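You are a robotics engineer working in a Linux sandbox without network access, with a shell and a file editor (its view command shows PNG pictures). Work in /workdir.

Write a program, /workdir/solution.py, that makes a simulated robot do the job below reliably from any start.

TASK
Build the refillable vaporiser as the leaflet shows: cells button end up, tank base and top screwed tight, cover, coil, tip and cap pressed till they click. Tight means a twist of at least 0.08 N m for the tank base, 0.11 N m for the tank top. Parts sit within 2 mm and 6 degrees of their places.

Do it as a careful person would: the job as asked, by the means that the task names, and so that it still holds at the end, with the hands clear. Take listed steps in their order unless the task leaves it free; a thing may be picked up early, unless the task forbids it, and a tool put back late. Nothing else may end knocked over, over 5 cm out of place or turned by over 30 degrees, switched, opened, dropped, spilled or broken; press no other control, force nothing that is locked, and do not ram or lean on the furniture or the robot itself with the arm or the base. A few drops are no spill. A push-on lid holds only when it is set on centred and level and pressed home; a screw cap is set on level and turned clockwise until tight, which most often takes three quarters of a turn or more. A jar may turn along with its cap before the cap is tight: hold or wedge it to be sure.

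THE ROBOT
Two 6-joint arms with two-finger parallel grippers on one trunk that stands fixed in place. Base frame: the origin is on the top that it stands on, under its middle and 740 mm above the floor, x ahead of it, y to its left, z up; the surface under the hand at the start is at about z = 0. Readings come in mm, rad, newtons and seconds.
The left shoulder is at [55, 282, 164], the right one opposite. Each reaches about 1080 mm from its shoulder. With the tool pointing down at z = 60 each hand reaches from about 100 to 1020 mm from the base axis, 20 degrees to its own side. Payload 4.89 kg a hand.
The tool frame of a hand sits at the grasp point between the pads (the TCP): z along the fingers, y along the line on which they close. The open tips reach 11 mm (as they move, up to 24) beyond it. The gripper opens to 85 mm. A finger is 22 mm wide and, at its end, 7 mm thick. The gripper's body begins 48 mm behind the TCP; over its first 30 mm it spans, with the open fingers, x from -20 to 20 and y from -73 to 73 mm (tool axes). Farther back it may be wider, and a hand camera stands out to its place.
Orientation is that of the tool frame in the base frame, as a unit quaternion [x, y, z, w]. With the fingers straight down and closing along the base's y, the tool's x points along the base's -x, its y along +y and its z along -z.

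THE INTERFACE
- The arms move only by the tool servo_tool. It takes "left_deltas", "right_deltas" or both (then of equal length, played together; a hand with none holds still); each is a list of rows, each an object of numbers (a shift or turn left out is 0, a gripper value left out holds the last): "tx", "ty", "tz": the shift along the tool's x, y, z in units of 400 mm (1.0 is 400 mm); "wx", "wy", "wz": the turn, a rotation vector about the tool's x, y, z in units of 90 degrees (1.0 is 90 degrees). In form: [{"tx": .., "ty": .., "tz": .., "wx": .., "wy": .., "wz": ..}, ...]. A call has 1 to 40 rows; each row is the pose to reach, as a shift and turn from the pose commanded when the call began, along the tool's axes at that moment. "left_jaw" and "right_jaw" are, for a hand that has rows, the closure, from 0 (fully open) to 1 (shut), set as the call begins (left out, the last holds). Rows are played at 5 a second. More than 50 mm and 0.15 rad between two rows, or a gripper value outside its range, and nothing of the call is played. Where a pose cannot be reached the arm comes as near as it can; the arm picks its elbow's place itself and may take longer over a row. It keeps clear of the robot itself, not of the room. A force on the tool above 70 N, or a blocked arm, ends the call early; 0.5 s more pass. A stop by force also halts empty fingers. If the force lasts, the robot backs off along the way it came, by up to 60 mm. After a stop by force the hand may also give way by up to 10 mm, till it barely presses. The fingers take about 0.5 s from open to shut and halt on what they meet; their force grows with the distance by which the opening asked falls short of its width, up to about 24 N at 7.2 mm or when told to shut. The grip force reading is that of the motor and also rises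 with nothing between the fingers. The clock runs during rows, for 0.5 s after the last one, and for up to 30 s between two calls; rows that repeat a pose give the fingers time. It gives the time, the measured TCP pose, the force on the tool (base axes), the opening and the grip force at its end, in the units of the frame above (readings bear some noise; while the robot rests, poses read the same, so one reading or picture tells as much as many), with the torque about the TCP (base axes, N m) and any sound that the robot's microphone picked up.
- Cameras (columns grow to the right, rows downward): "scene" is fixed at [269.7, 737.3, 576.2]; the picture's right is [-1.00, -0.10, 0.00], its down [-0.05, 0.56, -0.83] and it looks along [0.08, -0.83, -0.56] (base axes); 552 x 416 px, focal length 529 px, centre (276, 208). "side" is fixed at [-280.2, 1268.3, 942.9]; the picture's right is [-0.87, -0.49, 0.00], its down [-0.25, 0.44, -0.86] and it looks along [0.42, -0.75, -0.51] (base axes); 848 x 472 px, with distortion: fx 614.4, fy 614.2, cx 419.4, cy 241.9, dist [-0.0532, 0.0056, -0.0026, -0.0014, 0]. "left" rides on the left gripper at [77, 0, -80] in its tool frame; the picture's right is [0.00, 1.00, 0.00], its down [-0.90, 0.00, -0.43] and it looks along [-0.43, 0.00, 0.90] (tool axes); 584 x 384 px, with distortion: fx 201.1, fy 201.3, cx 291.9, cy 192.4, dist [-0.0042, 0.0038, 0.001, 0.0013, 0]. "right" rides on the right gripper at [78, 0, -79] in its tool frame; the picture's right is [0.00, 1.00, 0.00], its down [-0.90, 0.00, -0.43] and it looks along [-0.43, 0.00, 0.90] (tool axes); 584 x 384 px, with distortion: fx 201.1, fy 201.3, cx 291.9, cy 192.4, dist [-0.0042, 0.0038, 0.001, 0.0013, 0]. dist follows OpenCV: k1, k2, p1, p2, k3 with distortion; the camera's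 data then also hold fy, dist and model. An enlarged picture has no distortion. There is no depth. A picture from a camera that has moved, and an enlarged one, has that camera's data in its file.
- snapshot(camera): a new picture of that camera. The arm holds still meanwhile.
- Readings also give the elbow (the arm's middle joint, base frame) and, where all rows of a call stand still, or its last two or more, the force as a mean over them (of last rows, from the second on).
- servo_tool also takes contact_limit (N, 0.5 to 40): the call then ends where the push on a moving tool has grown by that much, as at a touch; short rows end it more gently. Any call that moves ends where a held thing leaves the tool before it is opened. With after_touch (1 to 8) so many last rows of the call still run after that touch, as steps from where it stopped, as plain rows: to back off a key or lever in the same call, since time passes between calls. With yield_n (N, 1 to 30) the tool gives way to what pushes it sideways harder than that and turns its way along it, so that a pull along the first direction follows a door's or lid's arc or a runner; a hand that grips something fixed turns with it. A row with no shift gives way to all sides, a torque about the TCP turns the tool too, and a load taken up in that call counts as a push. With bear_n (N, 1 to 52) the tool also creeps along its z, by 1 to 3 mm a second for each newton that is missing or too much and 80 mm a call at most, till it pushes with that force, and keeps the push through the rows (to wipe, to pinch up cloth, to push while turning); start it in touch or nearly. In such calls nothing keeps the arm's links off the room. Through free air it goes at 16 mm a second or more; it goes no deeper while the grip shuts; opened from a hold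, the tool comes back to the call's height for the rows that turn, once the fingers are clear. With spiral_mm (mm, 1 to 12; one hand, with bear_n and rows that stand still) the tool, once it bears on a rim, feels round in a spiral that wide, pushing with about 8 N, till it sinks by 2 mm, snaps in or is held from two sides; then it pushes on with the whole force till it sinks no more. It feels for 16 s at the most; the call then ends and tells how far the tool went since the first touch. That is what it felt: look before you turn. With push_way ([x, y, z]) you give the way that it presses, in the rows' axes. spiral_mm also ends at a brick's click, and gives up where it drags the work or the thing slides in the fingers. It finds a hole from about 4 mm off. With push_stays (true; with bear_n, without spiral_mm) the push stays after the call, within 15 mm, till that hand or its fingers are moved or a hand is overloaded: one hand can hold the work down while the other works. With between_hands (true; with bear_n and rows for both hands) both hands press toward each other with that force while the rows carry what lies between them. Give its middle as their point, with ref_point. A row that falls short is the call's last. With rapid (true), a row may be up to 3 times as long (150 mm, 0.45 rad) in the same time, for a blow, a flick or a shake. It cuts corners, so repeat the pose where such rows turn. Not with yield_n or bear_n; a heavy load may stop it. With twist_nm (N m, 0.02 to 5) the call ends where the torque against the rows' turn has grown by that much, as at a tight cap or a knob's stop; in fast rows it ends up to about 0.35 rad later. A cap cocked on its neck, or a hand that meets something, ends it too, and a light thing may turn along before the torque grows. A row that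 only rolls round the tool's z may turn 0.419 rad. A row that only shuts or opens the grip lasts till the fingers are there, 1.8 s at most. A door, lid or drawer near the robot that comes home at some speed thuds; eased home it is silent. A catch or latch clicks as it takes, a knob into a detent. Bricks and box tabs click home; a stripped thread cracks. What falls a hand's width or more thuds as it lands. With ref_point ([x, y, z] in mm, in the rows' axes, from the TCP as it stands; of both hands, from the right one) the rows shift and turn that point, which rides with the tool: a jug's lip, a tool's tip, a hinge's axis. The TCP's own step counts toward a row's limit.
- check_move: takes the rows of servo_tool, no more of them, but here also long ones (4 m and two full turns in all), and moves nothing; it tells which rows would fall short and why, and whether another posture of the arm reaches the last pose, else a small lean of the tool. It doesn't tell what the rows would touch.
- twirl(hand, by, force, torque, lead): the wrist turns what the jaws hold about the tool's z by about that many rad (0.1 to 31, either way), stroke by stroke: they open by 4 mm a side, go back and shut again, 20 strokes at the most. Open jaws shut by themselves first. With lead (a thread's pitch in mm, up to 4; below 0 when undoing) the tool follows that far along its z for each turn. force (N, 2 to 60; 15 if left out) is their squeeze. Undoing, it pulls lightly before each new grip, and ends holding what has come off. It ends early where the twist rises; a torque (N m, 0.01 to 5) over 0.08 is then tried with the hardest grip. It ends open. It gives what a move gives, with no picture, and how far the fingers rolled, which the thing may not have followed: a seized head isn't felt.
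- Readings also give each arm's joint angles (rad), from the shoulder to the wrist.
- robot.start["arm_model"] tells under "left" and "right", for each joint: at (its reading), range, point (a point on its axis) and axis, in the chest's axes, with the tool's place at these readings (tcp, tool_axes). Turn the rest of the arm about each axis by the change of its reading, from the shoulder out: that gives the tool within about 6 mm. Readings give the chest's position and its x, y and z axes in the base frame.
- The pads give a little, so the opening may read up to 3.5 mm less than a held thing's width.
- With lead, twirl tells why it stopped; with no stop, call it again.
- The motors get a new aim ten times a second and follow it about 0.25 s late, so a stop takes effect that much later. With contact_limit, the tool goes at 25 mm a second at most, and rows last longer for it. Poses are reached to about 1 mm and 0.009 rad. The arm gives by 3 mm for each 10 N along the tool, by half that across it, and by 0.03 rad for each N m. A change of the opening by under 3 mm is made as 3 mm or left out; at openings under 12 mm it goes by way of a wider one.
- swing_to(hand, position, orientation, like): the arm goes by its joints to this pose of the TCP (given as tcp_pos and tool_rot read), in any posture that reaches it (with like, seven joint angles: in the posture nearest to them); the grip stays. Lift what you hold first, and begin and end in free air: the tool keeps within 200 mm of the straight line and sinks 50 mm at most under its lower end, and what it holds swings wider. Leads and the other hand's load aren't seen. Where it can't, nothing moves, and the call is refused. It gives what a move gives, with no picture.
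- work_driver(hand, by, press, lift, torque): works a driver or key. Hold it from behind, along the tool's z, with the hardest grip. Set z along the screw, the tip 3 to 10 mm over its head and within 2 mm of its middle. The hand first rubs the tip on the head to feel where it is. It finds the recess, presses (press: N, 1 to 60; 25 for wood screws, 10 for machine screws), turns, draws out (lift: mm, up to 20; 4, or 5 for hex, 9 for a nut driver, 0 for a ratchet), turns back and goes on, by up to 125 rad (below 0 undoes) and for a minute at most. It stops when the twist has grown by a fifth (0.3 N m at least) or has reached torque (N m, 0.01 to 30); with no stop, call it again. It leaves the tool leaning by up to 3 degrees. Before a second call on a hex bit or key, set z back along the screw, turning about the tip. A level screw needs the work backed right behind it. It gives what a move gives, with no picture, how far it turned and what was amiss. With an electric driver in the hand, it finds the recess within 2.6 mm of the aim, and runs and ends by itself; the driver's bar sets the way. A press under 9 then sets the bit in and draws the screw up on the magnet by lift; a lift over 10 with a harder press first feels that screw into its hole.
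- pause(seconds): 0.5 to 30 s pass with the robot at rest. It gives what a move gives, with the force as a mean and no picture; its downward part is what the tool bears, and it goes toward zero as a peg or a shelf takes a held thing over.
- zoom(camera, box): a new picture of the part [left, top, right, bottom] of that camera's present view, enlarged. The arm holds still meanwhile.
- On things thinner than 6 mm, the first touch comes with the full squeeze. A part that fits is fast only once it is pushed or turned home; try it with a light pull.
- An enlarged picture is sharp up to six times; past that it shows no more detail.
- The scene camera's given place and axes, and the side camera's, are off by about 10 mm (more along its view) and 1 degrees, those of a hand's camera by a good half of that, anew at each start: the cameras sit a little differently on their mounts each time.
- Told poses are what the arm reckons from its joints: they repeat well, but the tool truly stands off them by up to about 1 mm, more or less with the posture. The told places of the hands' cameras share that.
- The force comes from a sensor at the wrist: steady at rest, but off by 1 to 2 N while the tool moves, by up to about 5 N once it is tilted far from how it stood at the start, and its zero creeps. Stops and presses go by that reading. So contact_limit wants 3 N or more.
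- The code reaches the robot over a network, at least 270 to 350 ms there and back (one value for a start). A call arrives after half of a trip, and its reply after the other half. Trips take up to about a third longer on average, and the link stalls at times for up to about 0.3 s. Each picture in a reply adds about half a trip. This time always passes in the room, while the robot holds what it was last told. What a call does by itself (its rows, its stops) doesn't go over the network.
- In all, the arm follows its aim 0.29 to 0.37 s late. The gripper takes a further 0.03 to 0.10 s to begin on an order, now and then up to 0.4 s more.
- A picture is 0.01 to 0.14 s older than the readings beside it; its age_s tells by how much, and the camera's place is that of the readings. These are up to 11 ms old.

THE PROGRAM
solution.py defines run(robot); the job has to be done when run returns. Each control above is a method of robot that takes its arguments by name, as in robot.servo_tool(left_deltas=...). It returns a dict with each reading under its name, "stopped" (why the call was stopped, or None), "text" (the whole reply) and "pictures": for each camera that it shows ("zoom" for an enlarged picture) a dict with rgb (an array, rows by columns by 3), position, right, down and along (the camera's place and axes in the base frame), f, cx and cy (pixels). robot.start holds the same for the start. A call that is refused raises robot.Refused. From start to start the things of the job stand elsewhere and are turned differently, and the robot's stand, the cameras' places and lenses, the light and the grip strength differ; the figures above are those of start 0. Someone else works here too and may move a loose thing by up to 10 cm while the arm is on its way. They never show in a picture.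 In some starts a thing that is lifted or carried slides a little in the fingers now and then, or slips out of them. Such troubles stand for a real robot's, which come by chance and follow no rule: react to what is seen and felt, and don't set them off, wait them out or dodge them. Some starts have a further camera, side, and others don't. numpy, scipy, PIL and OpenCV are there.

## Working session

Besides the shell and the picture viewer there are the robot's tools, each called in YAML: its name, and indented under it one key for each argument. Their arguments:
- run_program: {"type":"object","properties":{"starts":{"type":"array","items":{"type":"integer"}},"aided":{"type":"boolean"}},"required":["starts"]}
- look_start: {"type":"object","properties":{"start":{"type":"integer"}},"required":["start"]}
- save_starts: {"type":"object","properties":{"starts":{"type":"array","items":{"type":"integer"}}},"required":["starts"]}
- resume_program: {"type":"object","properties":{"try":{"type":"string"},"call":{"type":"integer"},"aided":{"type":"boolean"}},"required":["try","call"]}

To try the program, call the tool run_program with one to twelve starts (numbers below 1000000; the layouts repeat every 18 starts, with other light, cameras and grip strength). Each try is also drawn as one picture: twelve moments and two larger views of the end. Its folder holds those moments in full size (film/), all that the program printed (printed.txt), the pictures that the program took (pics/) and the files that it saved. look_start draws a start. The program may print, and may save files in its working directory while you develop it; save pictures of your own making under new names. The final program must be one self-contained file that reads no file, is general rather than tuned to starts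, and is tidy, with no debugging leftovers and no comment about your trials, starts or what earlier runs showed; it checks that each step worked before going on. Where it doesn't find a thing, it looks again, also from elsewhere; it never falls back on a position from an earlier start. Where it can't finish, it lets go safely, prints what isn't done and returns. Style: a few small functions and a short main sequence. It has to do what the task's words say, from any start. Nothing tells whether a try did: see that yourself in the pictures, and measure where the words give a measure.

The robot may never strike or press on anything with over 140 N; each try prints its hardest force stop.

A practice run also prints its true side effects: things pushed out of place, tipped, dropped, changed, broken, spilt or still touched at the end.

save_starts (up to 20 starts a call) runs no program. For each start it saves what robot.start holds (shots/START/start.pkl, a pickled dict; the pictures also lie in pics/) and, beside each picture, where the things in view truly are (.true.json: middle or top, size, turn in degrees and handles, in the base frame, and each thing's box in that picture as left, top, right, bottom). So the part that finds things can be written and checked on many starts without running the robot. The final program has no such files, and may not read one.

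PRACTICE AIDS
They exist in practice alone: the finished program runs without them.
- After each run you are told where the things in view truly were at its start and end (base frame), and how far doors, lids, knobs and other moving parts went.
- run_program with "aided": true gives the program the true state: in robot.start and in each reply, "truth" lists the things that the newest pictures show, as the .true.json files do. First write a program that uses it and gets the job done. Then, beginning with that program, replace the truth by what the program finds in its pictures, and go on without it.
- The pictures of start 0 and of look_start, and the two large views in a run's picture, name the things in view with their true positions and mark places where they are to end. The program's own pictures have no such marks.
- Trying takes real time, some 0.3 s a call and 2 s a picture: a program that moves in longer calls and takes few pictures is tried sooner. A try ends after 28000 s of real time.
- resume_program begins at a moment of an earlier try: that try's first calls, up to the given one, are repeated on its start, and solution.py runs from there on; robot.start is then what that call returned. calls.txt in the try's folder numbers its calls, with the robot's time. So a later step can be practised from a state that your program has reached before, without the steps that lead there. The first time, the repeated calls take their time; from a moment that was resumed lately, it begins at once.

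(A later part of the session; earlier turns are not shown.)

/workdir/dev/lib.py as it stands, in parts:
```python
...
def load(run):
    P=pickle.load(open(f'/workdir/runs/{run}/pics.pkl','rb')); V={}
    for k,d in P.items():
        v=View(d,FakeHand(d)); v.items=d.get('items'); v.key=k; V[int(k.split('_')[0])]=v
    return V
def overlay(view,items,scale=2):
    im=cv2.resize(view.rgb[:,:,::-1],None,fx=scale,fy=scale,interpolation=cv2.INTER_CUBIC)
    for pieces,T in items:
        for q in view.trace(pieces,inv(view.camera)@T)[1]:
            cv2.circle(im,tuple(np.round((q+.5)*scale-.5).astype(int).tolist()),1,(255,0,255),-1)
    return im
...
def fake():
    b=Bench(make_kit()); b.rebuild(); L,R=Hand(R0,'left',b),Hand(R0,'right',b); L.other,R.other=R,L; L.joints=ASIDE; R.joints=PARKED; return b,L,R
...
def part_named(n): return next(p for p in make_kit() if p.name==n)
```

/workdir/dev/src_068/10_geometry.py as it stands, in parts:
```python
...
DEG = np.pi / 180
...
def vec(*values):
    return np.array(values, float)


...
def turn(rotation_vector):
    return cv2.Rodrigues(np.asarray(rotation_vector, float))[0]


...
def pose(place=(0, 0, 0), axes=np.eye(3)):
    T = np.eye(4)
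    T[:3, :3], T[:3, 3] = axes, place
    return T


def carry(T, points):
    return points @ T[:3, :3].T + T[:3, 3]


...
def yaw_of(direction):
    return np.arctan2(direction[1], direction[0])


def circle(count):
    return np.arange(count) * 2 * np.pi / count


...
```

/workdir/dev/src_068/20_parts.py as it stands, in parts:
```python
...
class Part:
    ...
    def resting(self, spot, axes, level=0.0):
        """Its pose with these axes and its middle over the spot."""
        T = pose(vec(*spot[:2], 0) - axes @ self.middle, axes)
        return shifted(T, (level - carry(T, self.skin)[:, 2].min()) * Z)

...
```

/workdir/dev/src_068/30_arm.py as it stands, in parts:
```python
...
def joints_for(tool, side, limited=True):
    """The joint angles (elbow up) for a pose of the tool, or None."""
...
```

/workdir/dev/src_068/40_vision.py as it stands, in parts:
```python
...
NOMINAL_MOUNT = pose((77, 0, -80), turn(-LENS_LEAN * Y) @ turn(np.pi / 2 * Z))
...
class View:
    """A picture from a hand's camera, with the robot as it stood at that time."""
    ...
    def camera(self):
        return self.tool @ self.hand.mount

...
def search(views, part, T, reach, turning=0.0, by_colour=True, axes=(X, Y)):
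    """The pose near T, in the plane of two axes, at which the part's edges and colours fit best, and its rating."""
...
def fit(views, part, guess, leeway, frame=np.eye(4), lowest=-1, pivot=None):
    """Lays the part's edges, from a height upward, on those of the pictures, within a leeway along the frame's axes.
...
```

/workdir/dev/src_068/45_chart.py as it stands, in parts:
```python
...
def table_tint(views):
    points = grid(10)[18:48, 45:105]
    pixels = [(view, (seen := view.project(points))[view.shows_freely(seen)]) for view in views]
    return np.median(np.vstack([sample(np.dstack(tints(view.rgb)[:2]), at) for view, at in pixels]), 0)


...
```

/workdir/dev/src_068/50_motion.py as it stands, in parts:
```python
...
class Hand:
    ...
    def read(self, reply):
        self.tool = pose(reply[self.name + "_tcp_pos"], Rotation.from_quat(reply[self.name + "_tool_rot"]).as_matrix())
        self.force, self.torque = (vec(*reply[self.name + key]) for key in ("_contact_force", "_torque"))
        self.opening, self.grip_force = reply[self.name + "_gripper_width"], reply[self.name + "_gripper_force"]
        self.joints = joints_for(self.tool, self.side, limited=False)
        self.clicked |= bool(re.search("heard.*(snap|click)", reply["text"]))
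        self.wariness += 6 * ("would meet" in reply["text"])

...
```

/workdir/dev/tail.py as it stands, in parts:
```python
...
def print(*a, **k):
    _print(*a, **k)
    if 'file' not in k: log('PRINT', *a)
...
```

```bash
cd /workdir; sed -n 146,166p runs/069_start175/calls.txt; for n in 183 185 187 191 194 239 241; do cat runs/069_start175/pics/${n}_zoom.json; echo; done; python - <<'E'
import cv2,numpy as np
ims=[cv2.imread(f'/workdir/runs/069_start175/pics/{n}_zoom.png') for n in (185,187,191,239,241)]+[cv2.imread('/workdir/runs/069_start175/film/06_341s.png')]
ims=[cv2.resize(i,(560,400)) for i in ims]
cv2.imwrite('/tmp/s.png',np.vstack([np.hstack(ims[:3]),np.hstack(ims[3:])]))
E
```

```text
146 288.8 s servo_tool
147 291.4 s servo_tool
148 294.0 s servo_tool
149 295.4 s servo_tool
150 296.8 s servo_tool
151 298.4 s servo_tool
152 307.9 s servo_tool
153 308.2 s zoom
154 319.4 s servo_tool
155 319.7 s zoom
156 324.0 s servo_tool
157 324.3 s zoom
158 328.5 s check_move
159 332.0 s servo_tool
160 332.3 s zoom
161 334.4 s servo_tool
162 341.2 s servo_tool
163 341.5 s zoom
164 342.0 s zoom
165 342.4 s zoom
166 343.0 s zoom
{"position": [131.2, 141.4, 319.5], "right": [-0.4659, 0.8848, 0.0073], "down": [0.8019, 0.4187, 0.4263], "along": [0.3742, 0.2044, -0.9046], "f": 837.3, "cx": 252.1, "cy": 506.6, "age_s": 0.042}
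{"position": [143.3, -322.4, 244.2], "right": [-0.7072, -0.707, 0.0037], "down": [-0.6371, 0.6396, 0.43], "along": [-0.3063, 0.3019, -0.9028], "f": 1135.4, "cx": 300.1, "cy": 747.3, "age_s": 0.047}
{"position": [248.5, -322.6, 217.1], "right": [-0.0023, -1.0, -0.0001], "down": [-0.9003, 0.002, 0.4351], "along": [-0.4351, 0.0011, -0.9003], "f": 1205.3, "cx": 294.1, "cy": 140.4, "age_s": 0.017}
{"position": [258.6, -320.1, 116.9], "right": [-0.0005, -1.0, -0.0025], "down": [-0.6994, -0.0014, 0.7148], "along": [-0.7148, 0.0021, -0.6994], "f": 930.0, "cx": 278.2, "cy": 121.1, "age_s": 0.046}
{"position": [318.4, 462.7, 342.2], "right": [0.9778, 0.2092, 0.0032], "down": [0.2007, -0.9427, 0.2667], "along": [0.0588, -0.2602, -0.9637], "f": 402.5, "cx": 583.3, "cy": 385.8, "age_s": 0.041}
{"position": [195.8, -375.7, 245.0], "right": [0.4958, 0.8684, -0.0028], "down": [0.7849, -0.4468, 0.4292], "along": [0.3715, -0.215, -0.9032], "f": 1140.4, "cx": 294.1, "cy": 750.7, "age_s": 0.022}
{"position": [225.2, -277.4, 218.4], "right": [0.9661, -0.2581, -0.0015], "down": [-0.2325, -0.8728, 0.4292], "along": [-0.1121, -0.4143, -0.9032], "f": 1205.3, "cx": 295.0, "cy": 132.7, "age_s": 0.047}
```

View /tmp/s.png

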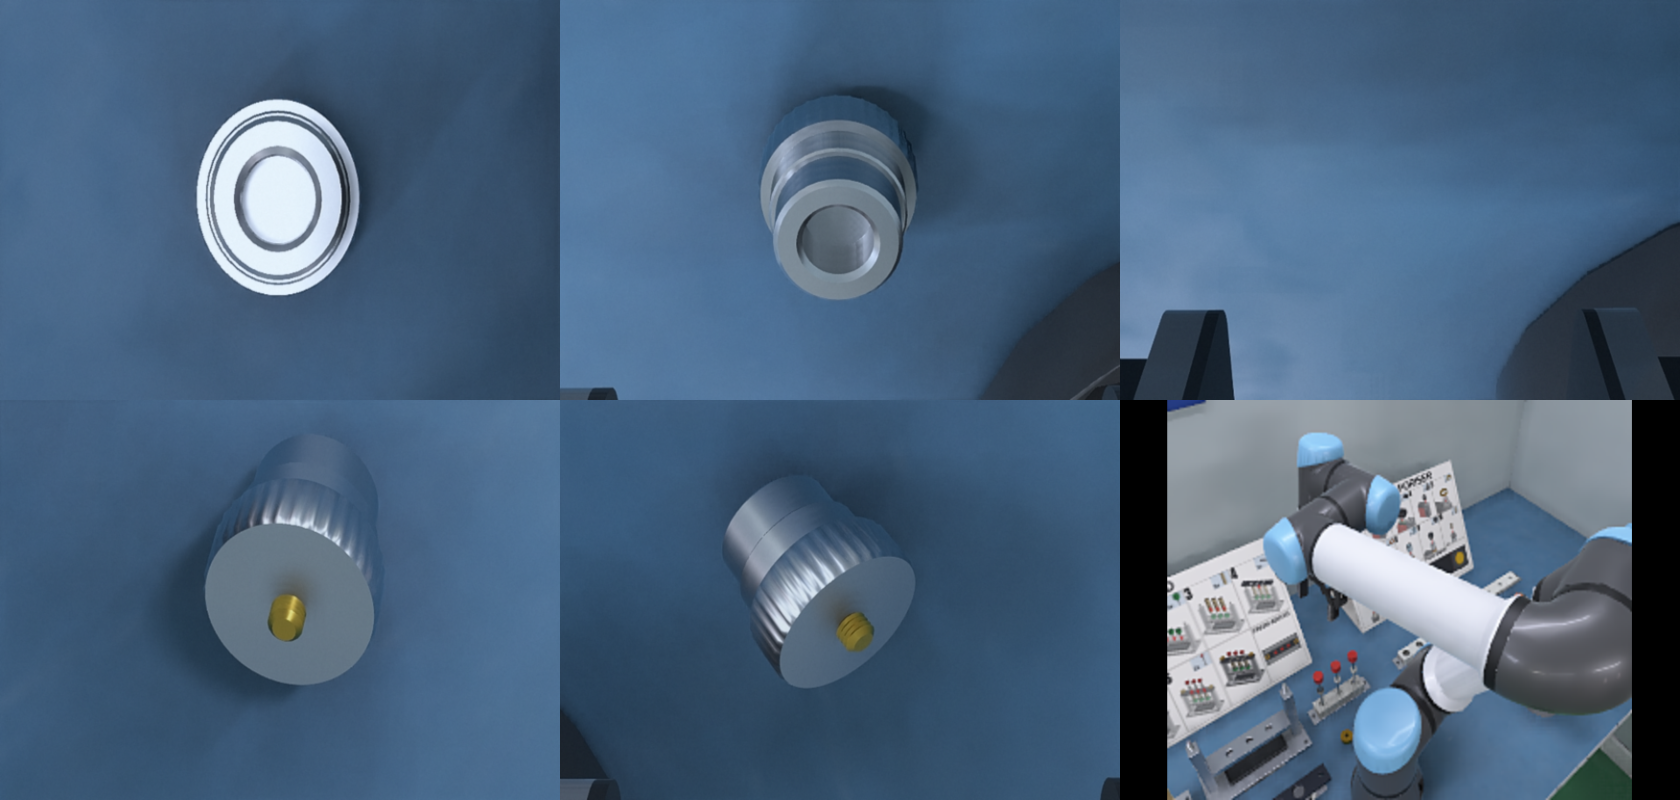

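```bash
cd /workdir; cat src/60_planning.py
```

```text
# ------------------------------------------------------------------ planning

PITCHES = vec(-55, -40, -20, 0, 20, 35) * DEG
LEEWAY = 12             # by how much the jaws open wider than a part
ROLLING_OPENING = 58    # of the jaws while they turn back round a screw part
PUSH, NOTCH = 50, 9     # how far a part is pushed that can't be gripped where it lies, and the jaws' opening then
NUDGE = 15              # and how far a ring that hangs on its post
PATIENCE = 240          # seconds after which a search for a plan is given up


@dataclass
class Grasp:
    """A way to take a part."""
    part: Part
    tool: np.ndarray            # the tool's pose where it takes the part
    width: float
    pitch: float = 0            # of the tool, where it sets the part down
    gain: float = 0             # by how much the part stands more upright then
    for_building: bool = False
    tight: bool = False         # whether the fingers may graze something
    hold: np.ndarray = None     # the part's pose in the tool's frame
    bias: np.ndarray = None     # from the hold as the camera makes it out to the true one
    landing: np.ndarray = None  # the tool's pose where it is planned to set the part down

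    def __post_init__(self):
        self.hold = inv(self.tool) @ self.part.place
        self.opening = self.width + LEEWAY
        self.squashed = self.part.flat > 0 and (self.part.leans(self.part.place) or not self.part.on_post())
        if self.squashed:
            self.width = self.part.flat


def raised_over(T, opening, height):
    """The tool's pose, drawn back and raised till the pads clear a height."""
    T = shifted(T, -40 * T[:3, 2] * (1, 1, 0))
    return shifted(T, max(height + 18 - carry(T, pad_spheres(opening)[:, :3])[:, 2].min(), 20) * Z)


def room_to_descend(hand, poses, opening, height, load=None):
    """For each of the tool's poses, the least gap on the way down to it from over a height."""
    ways = [(T, (T + (above := raised_over(T, opening, height))) / 2, above) for T in poses]
    return hand.room([T for way in ways for T in way], opening, load).reshape(-1, 3).min(1)


def handiness(hand, poses, gaps):
    """Rates poses by their room, and a little by how near they are to the arm's posture."""
    moves = [abs(joints_for(T, hand.side, limited=False) - hand.joints).max() for T in poses]
    return np.minimum(gaps, 18) + 0.1 * gaps - vec(*moves)


def upright_grasp(hand, part, least):
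    """The best way to take a part as it is built in, or None. A ring that is squashed may be taken a little off its middle."""
    asides = (0, -5, 5) if part.flat and not part.on_post() else (0,)
    poses = [part.place @ pose(part.gripped_at(), heading(yaw)) @ pose(aside * X)
             for yaw in circle(24 if part.round else 2) for aside in asides]
    poses = [T for T in poses if T[2, 2] < -.9 and abs(T[2, 1]) < .1 and part.untried(T)]
    if poses:
        gaps = room_to_descend(hand, poses, part.width + LEEWAY, part.top())
        if gaps.max() >= least:
            off = norm([(inv(part.place) @ T)[:2, 3] for T in poses], axis=1)
            best = poses[np.argmax(handiness(hand, poses, gaps) - 99 * (gaps < least) - .4 * off)]
            return Grasp(part, best, part.width, for_building=True)
    return None


def pinches(hand, part, least):
    """Ways to take a leaning ring across its slope, with the pads clear of the rack even when they have shut. Best first."""
    middle, width, asides = carry(part.place, part.middle), part.flat or part.width, np.arange(-9, 10)
    tips = POST_PLATE + 1.5 if part.flat else np.clip(middle[2] - 3, POST_PLATE + 1.5, part.post)
    rack, grasps = cKDTree(hand.bench.rack()), []
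    for yaw in yaw_of(part.place[:3, 2]) + circle(2):
        poses = np.array([pose((*middle[:2], tips + fingertip(width)), heading(yaw)) @ pose(aside * X) for aside in asides])
        gaps = rack.query(spheres_at(poses, pad_spheres(width))[..., :3])[0].min(1) - PAD_RADIUS
        best = np.argmax(np.minimum(gaps, 1.5) - .15 * abs(asides))
        room = room_to_descend(hand, [shifted(poses[best], (part.post + 7 - tips) * Z)], part.width + LEEWAY, part.top())[0]
        if gaps[best] > -1 and room >= least - 4 and part.untried(poses[best]):
            grasps.append((room, Grasp(part, poses[best], part.width)))
    return [grasp for _, grasp in sorted(grasps, key=lambda pair: -pair[0])]


def sides(part):
    """The headings and widths at which the jaws can close on a part as it rests."""
    axes, widths = part.place[:3, :3].T, np.ptp(part.skin, axis=0)
    faces = [(yaw_of(axes[k]) + np.pi / 2 + half, widths[k]) for k in range(2 * part.round, 3) for half in circle(2)
             if abs(axes[k, 2]) < .1 and widths[k] < 70]
    flanks = circle(16) if abs(axes[2, 2]) > .99 else yaw_of(axes[2]) + circle(2)
    return faces + [(yaw, widths[0]) for yaw in flanks if part.round]


def firmest_hold(part, width, taken, left):
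    """The pose in the fingers at which the pads cover most of a part's girth, and yet stay off the bench
    where it is taken and where it is left. These two are the tool's axes there."""
    axes, tip = taken.T @ part.place[:3, :3], fingertip(width)
    girth = part.girth() @ axes.T
    places = vec(*itertools.product(range(-30, 31), [0], range(-35, 35))) + tip * Z - axes @ part.middle
    points = places[:, None] + girth
    covered = ramp(np.minimum(10.5 - abs(points[..., 0]), tip - points[..., 2]), 0, 2.5) * (points[..., 2] > tip - 25)
    corners = vec((-8, 0, tip - 4), (8, 0, tip - 4))
    heights = np.min([(corners @ up).min() - 3 - places @ up - (part.skin @ (up @ axes)).min()
                      for up in (taken[2], left[2])], 0)
    lever = norm(places + axes @ part.middle - (tip - 6) * Z, axis=1)
    best = np.argmax(np.minimum(covered.sum(1), 14) + 0.5 * np.minimum(heights, 3) - 0.1 * lever - 99 * (heights < .8))
    hold = pose(places[best], axes)
    free = gap_between(hand_spheres(width)[:4], np.c_[part.outposts(hold), np.zeros(40)]) > 0
    return hold if free and heights[best] >= .8 and covered[best].sum() > .3 * min(len(girth), 12) else None


def shifting_grasps(hand, part, least, skew=0.0):
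    """Ways to take a part and set it down as upright as can be, best first. Jaws that come askew turn it as they shut."""
    options = []
    for (yaw, width), pitch in itertools.product(sides(part), PITCHES):
        ahead, aside, up = turn(-yaw * Z) @ part.place[:3, 2]
        lean = np.arctan2(ahead, up) if abs(aside) < .5 else 2.0
        righted = [lean - np.clip(lean, -np.pi / 2, np.pi / 2)] if abs(lean) < 2.5 else [np.pi / 2, -np.pi / 2]
        for goal in {lean} if abs(aside) > .5 or skew else {lean, *righted}:
            last = pitch + (lean - goal + np.pi) % (2 * np.pi) - np.pi
            if PITCHES[0] - .02 < last < PITCHES[-1] + .02:
                options.append((yaw, width, pitch, last, abs(lean) - abs(goal)))
    found = []
    for yaw, width, pitch, last, gain in options:
        if (hold := firmest_hold(part, width, heading(yaw, pitch), heading(yaw, last))) is not None:
            T = turned(part.place @ inv(hold), skew * Z, carry(part.place, part.middle))
            if (gap := room_to_descend(hand, [T], width + LEEWAY, part.top())[0]) >= least and part.untried(T):
                found.append((min(gap, 12) + 30 * gain - 6 * max(abs(pitch), abs(last)), Grasp(part, T, width, last, gain)))
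    return [grasp for _, grasp in sorted(found, key=lambda pair: -pair[0])]


def free_spots(bench, part):
    """Places in the middle of the bench with room round them, best first."""
    spots, body = grid(20), bench.parts[0]
    room = np.minimum(bench.tree.query(spots + 5 * Z)[0], distance_to([body], spots) - 40 * (part is not body))
    handy = (bench.holds(spots + 90 * X) & (spots[..., 0] > 130) & (abs(spots[..., 1] - 20) < 290)
             & (norm(spots, axis=2) > 190) & (norm(spots - SHOULDER * (1, -1, 0), axis=2) > 320))
    merit = np.minimum(room, 75 + part.size) - 0.08 * norm(spots - (300, 60, 0), axis=2)
    merit -= 25 * sum(norm(spots - (*spot[:2], 0), axis=2) < 30 for spot in part.landings)
    roomy, best = handy & (room > part.size + 10), []
    for spot in spots[roomy][np.argsort(-merit[roomy])]:
        if all(norm(spot - other) > 35 for other in best):
            best.append(spot)
    return best[:40]


def leads_on(hand, part, place, least):
    """Whether the work could go on with the part at this place."""
    if part is hand.bench.parts[0]:
        return workable(hand, place, least)
    moved = copy.copy(part)
    moved.place = pose(place[:3, 3] * (1, 1, 0)) if part.leans(place) else place
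    if moved.place[2, 2] > .9:
        return upright_grasp(hand, moved, least) is not None
    righting = [grasp for grasp in shifting_grasps(hand, moved, least) if grasp.gain > .3]
    return any(plan_landing(hand, grasp) for grasp in righting[:1])


def landings(hand, grasp):
    """Poses of the tool in which to set a part down on a free spot, best first."""
    part, hold = grasp.part, grasp.hold
    for least, spot in itertools.product((10, 4), free_spots(hand.bench, part)):
        poses = [part.resting(spot, heading(yaw, grasp.pitch) @ hold[:3, :3]) @ inv(hold) for yaw in circle(16)]
        gaps = room_to_descend(hand, poses, grasp.opening, 2 * part.size, part.outposts(hold))
        for k in np.argsort(-handiness(hand, poses, gaps)):
            if time.process_time() > hand.planning_since + PATIENCE:
                return
            if gaps[k] >= least and leads_on(hand, part, poses[k] @ hold, least):
                yield poses[k]


def plan_landing(hand, grasp):
    """Notes where a part could be set down from this grasp. Returns whether there is such a place."""
    grasp.landing = next(landings(hand, grasp), None)
    return grasp.landing is not None


def choose_grasp(hand, part, checked=True):
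    """The way to take a part: for building it in if there is room, else for shifting it first; or None."""
    def within_reach(grasp):
        hand.bench.rebuild()
        verdict = not checked or hand.may_go(raised_over(grasp.tool, grasp.opening, part.top()), grasp.tool, grasp.opening)
        hand.bench.rebuild([part])
        return verdict
    hand.bench.rebuild([part])
    hand.planning_since = time.process_time()
    for least, skew in ((4, 0), (1, 0), (-3, 0), (-3, .28), (-3, -.28)):
        if part.leans(part.place):
            grasps = pinches(hand, part, least)
        else:
            grasp = part is not hand.bench.parts[0] and upright_grasp(hand, part, least - 4 * (part.flat > 0))
            grasps = [grasp] * bool(grasp) + shifting_grasps(hand, part, least, skew)[:12]
        for grasp in grasps:
            if within_reach(grasp) and (grasp.for_building or plan_landing(hand, grasp)):
                grasp.tight = least < 0
                return grasp
    return None


def behind(part, axes, ahead):
    """The tool's pose with these axes just behind a part, and a little over the bench or the post that it lies on."""
    pads, skin = pad_spheres(NOTCH)[:, :3] @ axes.T, carry(part.place, part.skin)
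    level, lowest = part.post + 7.5 if part.on_post() else min(part.top() / 4, POST_PLATE), pads[:, 2].min()
    middle = carry(part.place, part.middle) * (1, 1, 0)
    back = ((skin - middle) @ ahead).min() - (pads[pads[:, 2] - lowest < max(part.top() - level, 1)] @ ahead).max() - 7
    return pose(middle + back * ahead + (6 + level - lowest) * Z, axes)


def choose_push(hand, part):
    """The tool's pose from which to push a part into the open, and the shift that does it; or None.
    Other loose parts may be pushed along."""
    bench, skin, axis = hand.bench, carry(part.place, thinned(part.skin, 150)), part.place[:3, 2]
    rolls, options = part.round and abs(axis[2]) < .95, []
    length = NUDGE if part.on_post() else PUSH
    bench.rebuild([part])
    for way in circle(1 if part.on_post() else 24):
        ahead = turn((yaw_of(axis) + way) * Z) @ X
        room = [bench.gap(np.c_[skin + k * length * ahead, np.zeros(len(skin))]) for k in np.linspace(0, 1, 11)]
        merit = min(room[-1], 25) + 3 * min(min(room[1:]) - min(room[0], 4), 0) + 8 * rolls * abs(np.cos(way))
        for yaw, pitch in itertools.product(circle(4), (0, -.35, .35, -.7)) if bench.holds(skin[0] + 2 * PUSH * ahead) else ():
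            start = behind(part, heading(yaw_of(ahead) + yaw, pitch), ahead)
            options.append((merit - 10 * abs(pitch) - 4 * abs(np.sin(yaw)), start, length * ahead))
    for _, start, shift in sorted(options, key=lambda option: -option[0]):
        bench.rebuild()
        if part.untried(start) and room_to_descend(hand, [start], NOTCH, part.top())[0] > .5:
            bench.rebuild([other for other in bench.parts[1:] if other is part or not other.on_post()])
            sweep = [shifted(start, k * shift) for k in np.linspace(0, 1, 6)]
            if room_to_descend(hand, sweep, NOTCH, part.top()).min() > -1:
                bench.rebuild()
                if hand.may_go(raised_over(start, NOTCH, part.top()), start, NOTCH):
                    return start, shift
    return None


def seat_poses(body_place, part, yaws):
    return [body_place @ pose(part.seat + part.gripped_at(), heading(yaw)) for yaw in yaws]


def overlooking(hand, seat):
    """From the tool's pose at a seat, the one in which the camera looks down on that seat."""
    return hand.viewpoint(seat[:3, 3] - 20 * Z, seat[:3, :3], LOOKING_DISTANCE)


def seat_room(hand, poses):
    """For poses of the tool at a seat, the least gap there and where it overlooks that seat."""
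    return np.minimum(hand.room(poses, LOOKING_OPENING), hand.room([overlooking(hand, T) for T in poses], LOOKING_OPENING))


def free_roll(hand, T):
    """The range of turns about its own z, from this pose, through which the tool is free."""
    turns = np.arange(-60, 61) * 0.1
    joints = joints_for(T, hand.side, limited=False) - hand.side * turns[:, None] * np.eye(6)[5]
    gaps = hand.gaps(joints, ROLLING_OPENING, touching=True)
    needed = np.where(turns > 0, 6, np.clip(gaps[60] - 1, 2, 6))        # the way back may be as narrow as it is here
    blocked = turns[(abs(joints[:, 5]) > JOINT_HIGH[5] - .1) | (gaps < needed)]
    return blocked[blocked < 0].max(initial=-6) + .1, blocked[blocked > 0].min(initial=6) - .1


def workable(hand, body_place, least):
    """Whether the hand can build all the remaining parts into a body that stands there."""
    for part in hand.bench.parts[1:]:
        poses = seat_poses(body_place, part, circle(part.headings))
        free = [T for T, gap in zip(poses, seat_room(hand, poses)) if gap >= least]
        if not any(not part.twist or np.ptp(free_roll(hand, T)) > 1.3 + least / 8 for T in free):
            return False
    return True


def seat_pose(hand, body, part):
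    """The tool's best pose for bringing a part to its seat; for a screw, at the start of a long free turn."""
    hand.bench.rebuild([body, part])
    poses = seat_poses(body.place, part, circle(part.headings))
    gaps = seat_room(hand, poses)
    merit = handiness(hand, poses, gaps)
    for k in np.flatnonzero((gaps > 6) & (part.twist > 0)):
        merit[k] += 8 * min(free_roll(hand, poses[k])[1], 4)
    return poses[merit.argmax()]


def lookouts(hand, point, wanted_yaw):
    """Two poses from which to measure what lies at a point: as straight from above as there is room for, and from aslant."""
    ways = vec(*itertools.product(wanted_yaw + circle(24), vec(0, -25, 20, -45, 35) * DEG, (0, .25, .5)))
    poses = [hand.viewpoint(point, heading(yaw, pitch), LOOKING_DISTANCE, slant) for yaw, pitch, slant in ways]
    rays = unit(vec(*[(T @ hand.mount)[:3, 3] for T in poses]) - point)
    sightlines = np.dstack([point + rays[:, None] * np.linspace(45, 180, 8)[:, None], np.full((len(rays), 8), 8.0)])
    unseen = np.minimum(hand.bench.gap(sightlines), gap_between(sightlines, np.vstack([STAND, hand.other.spheres()]))) < 0
    gaps = hand.room(poses, LOOKING_OPENING)
    merit = np.minimum(gaps, 14) - 999 * (gaps < 4) - 60 * unseen - 10 * abs(ways[:, 1])
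    first = np.argmax(merit - 60 * np.arccos(rays[:, 2]) + 4 * np.cos(ways[:, 0] - wanted_yaw))
    apart = np.arccos(np.clip(rays @ rays[first], -1, 1))
    second = np.argmax(merit - 60 * abs(apart - .5) - 20 * np.arccos(rays[:, 2]) + 6 * np.cos(ways[:, 0] - ways[first, 0]))
    if gaps[first] < 4:
        raise Setback(f"the {hand.name} hand finds no place to look from")
    return poses[first], poses[second]
```

```bash
cd /workdir; cat src/40_vision.py; cat dev/lib.py
```

```text
# ------------------------------------------------------------------ pictures

LENS_LEAN = 25.5 * DEG
LOOKING_DISTANCE, LOOKING_OPENING = 215, 45
NOMINAL_MOUNT = pose((77, 0, -80), turn(-LENS_LEAN * Y) @ turn(np.pi / 2 * Z))
HUES = {"red": (-34, 16), "orange": (-4, 9), "yellow": (18, 11), "green": (125, 28)}     # degrees: middle, half width


def ramp(value, nothing, all_of_it):
    return np.clip((value - nothing) / (all_of_it - nothing), 0, 1)


def sample(image, pixels):
    flat = np.resize(pixels.astype(np.float32).reshape(-1, 2), (pixels.size // 2048 + 1, 1024, 2))
    values = cv2.remap(image, flat, None, cv2.INTER_LINEAR, borderMode=cv2.BORDER_REPLICATE)
    return values.reshape(-1, *image.shape[2:])[:pixels.size // 2].reshape(*pixels.shape[:-1], *image.shape[2:])


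def tints(rgb):
    """How warm, how green and how light each pixel is. The first two don't change with the exposure."""
    red, green, blue = np.moveaxis(np.log(cv2.GaussianBlur(np.float32(rgb), (0, 0), 0.8) + 10), -1, 0)
    return red - blue, green - (red + blue) / 2, (red + green + blue) / 3


def glass_maps(warm, green, light, table, table_tint, pixels_per_mm):
    """Glass shows where it faces up: a rim as a light ridge, a flank as a sheen that is lighter and paler than the table."""
    def over_table(values):
        return cv2.GaussianBlur(values, (0, 0), blur) - cv2.blur(table * values, wide) / (cv2.blur(table, wide) + 1e-3)
    blur = max(0.8, 0.5 * pixels_per_mm)
    wide, narrow, glint, fringe = ((int(mm * pixels_per_mm) | 1,) * 2 for mm in (60, 7, 3, 5))
    ridge = cv2.morphologyEx(cv2.GaussianBlur(light, (0, 0), blur), cv2.MORPH_TOPHAT, np.ones(narrow))
    bluish = np.uint8((warm / table_tint[0] > .4) & (abs(green - table_tint[1]) < .13))
    bluish = cv2.erode(cv2.morphologyEx(bluish, cv2.MORPH_CLOSE, np.ones(glint)), np.ones(glint))
    return {"glass": ramp(ridge, .025, .08) * (cv2.erode(table, np.ones(fringe)) > .3),
            "sheen": ramp(over_table(light), .04, .12) * ramp(over_table(warm), 0, .04) * bluish}


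def colour_maps(rgb, table_tint, pixels_per_mm):
    """For each colour's name, how clearly each pixel shows it, from 0 to 1."""
    warm, green, light = tints(rgb)
    hue, vivid = np.arctan2(green, warm) / DEG, ramp(np.hypot(warm, green), .15, .3)
    maps = {name: vivid * ramp(abs(hue - middle), half + 3, half - 3) for name, (middle, half) in HUES.items()}
    table = ramp(warm / table_tint[0], .5, .7) * ramp(abs(green - table_tint[1]), .16, .1) * ramp(light, 3.4, 3.7)
    grey = np.clip(1 - table - sum(maps.values()), 0, 1)
    lighter = light - np.percentile(light[table >= min(table.max(), .9)], 70)
    dark = np.maximum(grey * ramp(lighter, .3, .1), ramp(lighter, -.6, -.9) * (1 - maps["green"]) * (1 - maps["red"]))
    maps.update(glass_maps(warm, green, light, table, table_tint, pixels_per_mm), table=table, grey=grey, dark=dark)
    return {name: np.uint8(255 * values) for name, values in maps.items()}


class View:
    """A picture from a hand's camera, with the robot as it stood at that time."""

    def __init__(self, picture, hand):
        self.rgb, self.focal = np.asarray(picture["rgb"]), picture["f"]
        self.centre = vec(picture["cx"], picture["cy"]) - 0.5
        self.hand, self.tool, self.opening, self.grasp = hand, hand.tool, hand.opening, hand.grasp
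        self.screens = np.vstack([hand.spheres(), hand.other.spheres(), STAND])
        self.size = vec(*self.rgb.shape[1::-1])

    @property
    def camera(self):
        return self.tool @ self.hand.mount

    @cached_property
    def maps(self):
        return colour_maps(self.rgb, self.hand.bench.tint, self.focal / max(self.camera[2, 3], 200))

    @cached_property
    def unscreened(self):
        """A coarse mask of the pixels in which the robot doesn't show."""
        grid = np.moveaxis(np.mgrid[0:self.size[1]:4, 0:self.size[0]:4][::-1], 0, -1)
        rays = unit(np.dstack([(grid - self.centre) / self.focal, np.ones(grid.shape[:2])]))
        middles, radii = carry(inv(self.camera), self.screens[:, :3]), self.screens[:, 3] + 3
        outside = norm(middles, axis=1) > radii + 5
        limits = np.sqrt(norm(middles[outside], axis=1) ** 2 - radii[outside] ** 2)
        return np.float32([(row @ middles[outside].T < limits).all(-1) for row in rays])

    def screen(self, spheres=np.zeros((0, 4))):
        """Adds spheres through which it doesn't see, and has the mask drawn anew."""
        self.screens = np.vstack([self.screens, spheres])
        vars(self).pop("unscreened", None)

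    def pixels(self, in_camera):
        return self.centre + self.focal * in_camera[..., :2] / np.maximum(in_camera[..., 2:], 1)

    def project(self, points):
        return self.pixels(carry(inv(self.camera), points))

    def shows(self, pixels):
        return ((pixels > 1) & (pixels < self.size - 2)).all(-1)

    def shows_freely(self, pixels):
        return self.shows(pixels) & (sample(self.unscreened, pixels / 4) > .9)

    def share(self, colour, pixels):
        return sample(self.maps[colour], pixels) / np.float32(255)

    @lru_cache(12)
    def blurred(self, blur):
        return cv2.GaussianBlur(np.sqrt(self.rgb + np.float32(8)) * 20, (0, 0), blur)

    def colours(self, pixels, blur):
        return sample(self.blurred(blur), pixels)

    def trace(self, pieces, in_camera):
        """The visible edge points of a shape, their pixels and their normals in the picture."""
        in_tool = self.hand.mount @ in_camera
        screens = [(block, in_tool) for block in finger_blocks(self.opening)]
        if self.grasp is not None and self.grasp.part.pieces is not pieces:
            screens += [(piece, inv(self.grasp.hold) @ in_tool) for piece in self.grasp.part.pieces]
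        points, ways = outline(pieces, inv(in_camera)[:3, 3], screens)
        pixels = self.pixels(carry(in_camera, points))
        normals = unit(self.pixels(carry(in_camera, points + 0.1 * ways)) - pixels)[:, ::-1] * (1, -1)
        return points, pixels, normals

    def nearest_edges(self, pixels, normals, reach):
        """How far along each normal the nearest clear edge lies, and how clear it is (0 to 1)."""
        steps = np.arange(-reach - 1, reach + 1.1, 0.5)
        rays = pixels[:, None] + normals[:, None] * steps[:, None]
        profile = sum(self.colours(rays + k * normals[:, None, ::-1] * (1, -1), 1.0) for k in (-1.5, 0, 1.5)) / 3
        slope = norm(profile[:, 2:] - profile[:, :-2], axis=2)
        before, at, after, steps = slope[:, :-2], slope[:, 1:-1], slope[:, 2:], steps[2:-2]
        clear = ((at >= before) & (at > after)) * at ** 2 / (at ** 2 + 9)
        best = np.arange(len(at)), np.argmax(clear * at ** 0.25 * np.exp(-(steps / reach) ** 2), 1)
        finer = 0.25 * (after - before)[best] / np.maximum((2 * at - before - after)[best], 1e-6)
        return steps[best[1]] + np.clip(finer, -.25, .25), clear[best] * self.shows(pixels)


# ------------------------------------------------------------ fitting shapes

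class Sight:
    """How a part at about a given pose should show in a view. It rates stacks of poses near that one, from 0 to 1."""

    def __init__(self, view, part, T):
        self.view, self.part, self.in_camera = view, part, inv(view.camera) @ T
        self.colour = "sheen" if part.colour == "glass" and T[2, 2] < .9 else part.colour

    @cached_property
    def edges(self):
        points, _, normals = self.view.trace(self.part.pieces, self.in_camera)
        return thinned(points, 120), thinned(normals, 120)

    @cached_property
    def looks(self):
        return self.part.looks(inv(self.in_camera)[:3, 3], self.colour)

    def pixels(self, points, poses):
        poses = inv(self.view.camera) @ poses
        return self.view.pixels(points @ poses[:, :3, :3].transpose(0, 2, 1) + poses[:, None, :3, 3])

    def rate_edges(self, poses, grain):
        points, normals = self.edges
        if len(points) < 10:
            return np.zeros(len(poses))
        pixels = self.pixels(points, poses)
        blur = max(1.0, round(0.5 * grain * self.view.focal / norm(self.in_camera[:3, 3])))
        across, along = (norm(self.view.colours(pixels + way, blur) - self.view.colours(pixels - way, blur), axis=-1)
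                         for way in (blur * normals, blur * normals[:, ::-1] * (1, -1)))
        return (np.maximum(across - along, 0) / (across + 6) * self.view.shows(pixels)).mean(1)

    def rate_colours(self, poses):
        def share(colour, points):
            return self.view.share(colour, self.pixels(points, poses)).mean(1)
        groups, beside = self.looks
        if not groups or not len(beside):
            return np.zeros(len(poses))
        logs = [np.log(share(colour, points) + .02) for colour, _, points in groups]
        within = np.exp(np.average(logs, 0, [weight for _, weight, _ in groups]))
        return within * (1 - share(self.colour, beside))


def around(T, pivot, reach, count, turns=(0,), axes=(X, Y)):
    """A stack of poses near T: shifted within reach along two axes, and turned about the third."""
    steps = np.linspace(-reach, reach, count)
    shifts = np.zeros((count * count, 4, 4))
    shifts[:, :3, 3] = vec(*itertools.product(steps, steps)) @ vec(*axes)
    return np.vstack([turned(T, angle * np.cross(*axes), carry(T, pivot)) + shifts for angle in turns])


def search(views, part, T, reach, turning=0.0, by_colour=True, axes=(X, Y)):
    """The pose near T, in the plane of two axes, at which the part's edges and colours fit best, and its rating."""
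    sights = [Sight(view, part, T) for view in views]
    while reach > 0.4:
        poses = around(T, part.middle, reach, 7, np.unique(np.linspace(-turning, turning, 5)), axes)
        ratings = np.mean([sight.rate_edges(poses, reach / 3) * (sight.rate_colours(poses) if by_colour else 1)
                           for sight in sights], 0)
        T, reach, turning = poses[ratings.argmax()], reach / 2.5, turning / 2.5
    return T, ratings.max()


def nudged(T, change, pivot=np.zeros(3)):
    """T after a shift and a turn (three numbers each, in the outer axes) about one of its own points."""
    return shifted(turned(T, change[3:6], carry(T, pivot)), change[:3])


def fit(views, part, guess, leeway, frame=np.eye(4), lowest=-1, pivot=None):
    """Lays the part's edges, from a height upward, on those of the pictures, within a leeway along the frame's axes.
    Returns its pose, and the share of its edges that the pictures bear out."""
    def placed(x):
        return frame @ nudged(inv(frame) @ guess, x * leeway, part.middle if pivot is None else pivot)

    def misfit(x):
        rows, T = [x], placed(x)
        for view, points, edges, normals, clear in matches:
            miss = ((view.project(carry(T, points)) - edges) * normals).sum(1)
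            rows.append(clear * miss / np.sqrt((1 + abs(miss)) * len(miss) / 150))
        return np.concatenate(rows)
    x = np.zeros(6)
    for reach in (6, 4, 2.5, 2):
        matches, borne = [], [[0]]
        for view in views:
            traced = view.trace(part.pieces, inv(view.camera) @ placed(x))
            points, pixels, normals = (rows[traced[0][:, 2] > lowest] for rows in traced)
            if len(points) > 10:
                offsets, clear = view.nearest_edges(pixels, normals, reach)
                matches.append((view, points, pixels + normals * offsets[:, None], normals, clear))
                borne.append(clear * (abs(offsets) < 1.3))
        x = least_squares(misfit, x, max_nfev=8).x
    return placed(x), np.concatenate(borne).mean()


def views_of(views, point, radius):
    """The views that show a ball round the point most nearly."""
    rim = point + radius * np.vstack([np.eye(3), -np.eye(3)])
    whole = [view for view in views if view.shows_freely(view.project(rim)).sum() >= 5]
    return sorted(whole, key=lambda view: norm(view.camera[:3, 3] - point))[:4]


def identify(views, part, spots, reach):
    """The ways in which the part may rest near one of the spots, with their ratings, best first."""
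    guesses = []
    for spot in spots:
        chosen = views_of(views, vec(*spot[:2], part.height / 2), part.size / 2)
        for T in part.rests(spot, len(spots) == 1) if chosen else ():
            poses = around(T, part.middle, reach, int(np.clip(reach * 12 / part.size, 7, 17)) | 1)
            ratings = np.mean([Sight(view, part, T).rate_colours(poses) for view in chosen], 0)
            guesses.append((ratings.max() * len(chosen) / (len(chosen) + .7), poses[ratings.argmax()], chosen))
    guesses.sort(key=lambda guess: -guess[0])
    found, tried, axis = [], [], 2 if part.round else 0
    for first, T, chosen in guesses:
        alike = any(norm((T - S)[:2, 3]) < part.size / 2 and abs(T - S)[2].max() < .01 and T[:3, axis] @ S[:3, axis] > .9
                    for S in tried)
        if first > guesses[0][0] / 2.5 and not alike and len(tried) < 40:
            tried.append(T)
            upright = abs(T[2, 2]) > .99 and part.round
            T, rating = search(chosen, part, T, 3 + part.size / 12, 0 if upright else min(.3, 10 / part.size))
            doubts = sum(norm(T[:2, 3] - spot[:2]) < 20 for spot in part.mistaken) + 0.4 * (T[2, 2] < .99)
            found.append((T, rating * 0.6 ** doubts * len(chosen) / (len(chosen) + .7)))
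    return sorted(found, key=lambda pair: -pair[1]) or [(None, 0.0)]


def calibrate(hand, views, part, spot):
    """Finds how the camera sits on the hand, from where the views see the middle of a part that stands near the spot.
    Returns the part's pose and the number of views that agree on it."""
    def misfit(x, height):
        hand.mount = nudged(NOMINAL_MOUNT, x[:6] * vec(5, 5, 6, .01, .01, .01))
        misses = np.ravel([(view.project(x[6:]) - pixel) / view.focal * 1e5 / norm(view.camera[:3, 3] - x[6:])
                           for view, pixel in seen])
        return np.r_[x[:6], misses / np.sqrt(1 + misses ** 2 / 8), (x[8] - height[0]) / height[1]]
    seen = []
    for view in views:
        T, rating = identify([view], part, [spot], 20)[0]
        if rating > .1:
            T = fit([view], part, T, vec(3, 3, 10, 0, 0, 0), view.camera)[0]
            seen.append((view, view.project(carry(T, part.middle))))
    x = least_squares(misfit, np.r_[np.zeros(6), spot[:2], 10], args=[(10, 30)]).x
    T = min(part.rests(x[6:]), key=lambda T: abs(carry(T, part.middle)[2] - x[8]))
    result = least_squares(misfit, x, args=[(carry(T, part.middle)[2], .3)])
    misses = misfit(result.x, (0, 1))[6:-1].reshape(-1, 2)
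    for view in views:
        view.screen()
    return shifted(T, (result.x[6:] - x[6:]) * (1, 1, 0)), (norm(misses, axis=1) < 1.6).sum()


import glob,pickle,sys
exec(''.join(open(f).read() for f in sorted(glob.glob('/workdir/src/*.py'))))
np.set_printoptions(precision=2, suppress=True, linewidth=200)
class FakeHand:
    def __init__(s,d): s.tool,s.mount,s.opening,s.name=d['tool'],d['mount'],d['opening'],d['hand']
def load(run):
    P=pickle.load(open(f'/workdir/runs/{run}/pics.pkl','rb')); V={}
    for k,d in P.items():
        v=View(d,FakeHand(d)); v.items=d.get('items'); v.key=k; V[int(k.split('_')[0])]=v
    return V
def overlay(view,items,scale=2):
    im=cv2.resize(view.rgb[:,:,::-1],None,fx=scale,fy=scale,interpolation=cv2.INTER_CUBIC)
    for pieces,T in items:
        for q in view.trace(pieces,inv(view.camera)@T)[1]:
            cv2.circle(im,tuple(np.round((q+.5)*scale-.5).astype(int).tolist()),1,(255,0,255),-1)
    return im
def profile(views,T,rmax,z0,z1,res=.1):
    """edge energy of circles (r,z) about T's axis: geometric mean over views"""
    rs=np.arange(0,rmax,res); zs=np.arange(z0,z1,res); a=circle(90); out=[]
    for v in views:
        m=np.zeros((len(zs),len(rs)))
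        for i,z in enumerate(zs):
            P=np.stack([rs[:,None]*np.cos(a),rs[:,None]*np.sin(a),np.full((len(rs),len(a)),z)],-1)
            px=v.project(carry(T,P)); n=unit(np.roll(px,-1,1)-np.roll(px,1,1))[...,::-1]*(1,-1)
            g=norm(v.colours(px+n*.7,1.0)-v.colours(px-n*.7,1.0),axis=-1); t=norm(v.colours(px+n[...,::-1]*(.7,-.7),1.0)-v.colours(px-n[...,::-1]*(.7,-.7),1.0),axis=-1)
            m[i]=(np.maximum(g-2*t,0)/(g+4)*v.shows(px)).mean(1)
        out.append(m)
    m=np.mean(out,0)
    pk=(m==ndimage.maximum_filter(m,7))&(m>.08)
    L=sorted([(round(zs[i],1),round(rs[j],1),round(m[i,j],2)) for i,j in zip(*np.nonzero(pk)) if rs[j]>1.5],key=lambda t:-t[2])[:24]
    return m,sorted(L)
class R0:
    start={'text':'','pictures':{n:dict(rgb=np.zeros((384,584,3)),f=201.1,cx=292,cy=192) for n in('left','right')}}
for n in('left','right'):
    R0.start.update({n+'_tcp_pos':[400,0,300],n+'_tool_rot':[0,1,0,0],n+'_contact_force':[0,0,0],n+'_torque':[0,0,0],n+'_gripper_width':85,n+'_gripper_force':0})
def fake():
    b=Bench(make_kit()); b.rebuild(); L,R=Hand(R0,'left',b),Hand(R0,'right',b); L.other,R.other=R,L; L.joints=ASIDE; R.joints=PARKED; return b,L,R
import json
RUNS=sorted(glob.glob('/workdir/runs/019_*')+glob.glob('/workdir/runs/020_*'))
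def dataset(k):
    b,L,R=fake(); R.joints=ASIDE; run=RUNS[k]; P=pickle.load(open(run+'/pics.pkl','rb')); out={}
    for key,d in P.items():
        L.tool=d['tool']; L.opening=d['opening']; L.joints=joints_for(L.tool,1,False)
        v=View(d,L); v.key=key; out.setdefault(key.split('_')[1].split()[0],[]).append(v)
    T={}
    for t in json.load(open(run+'/truth.json')):
        if not any(norm(vec(*t['centre'])-u['centre'])<4 for u in T.get(t['name'],[])): T.setdefault(t['name'],[]).append(t)
    return b,L,R,out,T
TRUTH_NAME = {'body': 'vaporiser body', 'first cell': 'battery cell', 'second cell': 'battery cell', 'cover': 'cell cover', 'coil': 'heating coil', 'tube': 'tank tube'}
def truth_of(T,p): return T[TRUTH_NAME.get(p.name,p.name)][-1 if p.name=='second cell' else 0]
def scene(k):
    b,L,R=fake(); d=pickle.load(open(f'/workdir/dev/scene{k}.pkl','rb')); b.parts=make_kit(); vars(b).update(d['bench']); b.level=0; L.mount=d['mount']
    for p in b.parts: p.place=d['places'][p.name]
    return b,L,R
def loadrun(name):
    d=glob.glob(f'/workdir/runs/{name}*')[0]; M=pickle.load(open(d+'/meta.pkl','rb')); b,L,R=fake(); V={}
    fits=[m for m in M if 'fit' in m]; L.mount=fits[0]['mount'] if fits else NOMINAL_MOUNT
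    files=sorted(glob.glob(d+'/pics/*_zoom.png'),key=lambda f:int(f.split('/')[-1].split('_')[0]))
    class Lazy(dict):
        def __missing__(s,n):
            m=metas[n]; L.tool,L.opening,L.joints,R.joints=m['tool'],m['opening'],m['joints'],m['other']
            v=View(dict(m,rgb=cv2.imread(files[V.ns.index(n)])[:,:,::-1]),L); v.n=n; s[n]=v; return v
    metas={m['n']:m for m in M if 'n' in m}; V=Lazy(); V.ns=sorted(metas)
    assert len(files)==len(V.ns),(len(files),len(V.ns))
    b.tint=table_tint([V[n] for n in V.ns[:20]])
    return b,L,V,fits
def built(upto):
    body,*parts=make_kit()
    for p in parts[:upto]: body.absorb(p)
    return body
def part_named(n): return next(p for p in make_kit() if p.name==n)
```

```bash
cd /workdir; cat > dev/jv.py <<'E'
exec(open('/workdir/dev/lib.py').read())
def json_views(run, ns, b, L):
    out=[]
    for n in ns:
        d=json.load(open(f'/workdir/runs/{run}/pics/{n:03d}_zoom.json'))
        cam=pose(d['position'], np.c_[d['right'],d['down'],d['along']])
        L.mount=NOMINAL_MOUNT; L.tool=cam@inv(NOMINAL_MOUNT); L.opening=45; L.joints=joints_for(L.tool,1,False)
        v=View(dict(d,rgb=cv2.imread(f'/workdir/runs/{run}/pics/{n:03d}_zoom.png')[:,:,::-1]),L); v.n=n; out.append(v)
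    return out
E
cat > /tmp/f.py <<'E'
exec(open('/workdir/dev/jv.py').read())
b,L,R=fake(); V=json_views('069_start175',[239,241],b,L); b.tint=table_tint(V)
p=part_named('tank base')
res=[]
for tilt in (120,130,140,150,160):
  for yaw in circle(12):
    T=p.resting((193,-374),turn(yaw*Z)@turn(tilt*DEG*Y))
    T,r=search(V,p,T,6,.3); res.append((r,tilt,T))
res.sort(key=lambda t:-t[0])
ims=[]
for r,tilt,T in res[:5]:
    for v in V:
        S=search([v],p,T,4,0,axes=v.camera[:3,:2].T)[0]
        for k in range(3): S,bo=fit([v],p,S,vec(3,3,3,.2,.2,.2))
        print(round(r,2),tilt,v.n,round(bo,2),np.degrees(np.arccos(S[2,2])).round(1),carry(S,p.middle),np.degrees(yaw_of(S[:3,2])))
        ims.append(overlay(v,[(p.pieces,S)],1))
cv2.imwrite('/tmp/s.png',np.hstack([cv2.resize(i,(700,500)) for i in ims[:2]]))
E
python /tmp/f.py
```

```text
numpy/_core/fromnumeric.py:3860: RuntimeWarning: Mean of empty slice.
  return _methods._mean(a, axis=axis, dtype=dtype,
numpy/_core/_methods.py:136: RuntimeWarning: invalid value encountered in divide
  ret = um.true_divide(
Traceback (most recent call last):
  File "/tmp/f.py", line 8, in <module>
    T,r=search(V,p,T,6,.3); res.append((r,tilt,T))
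        ~~~~~~^^^^^^^^^^^^
  File "<string>", line 631, in search
  File "<string>", line 613, in rate_colours
  File "<string>", line 609, in share
  File "<string>", line 542, in share
  File "<string>", line 512, in maps
  File "<string>", line 490, in colour_maps
IndexError: index -1 is out of bounds for axis 0 with size 0
```

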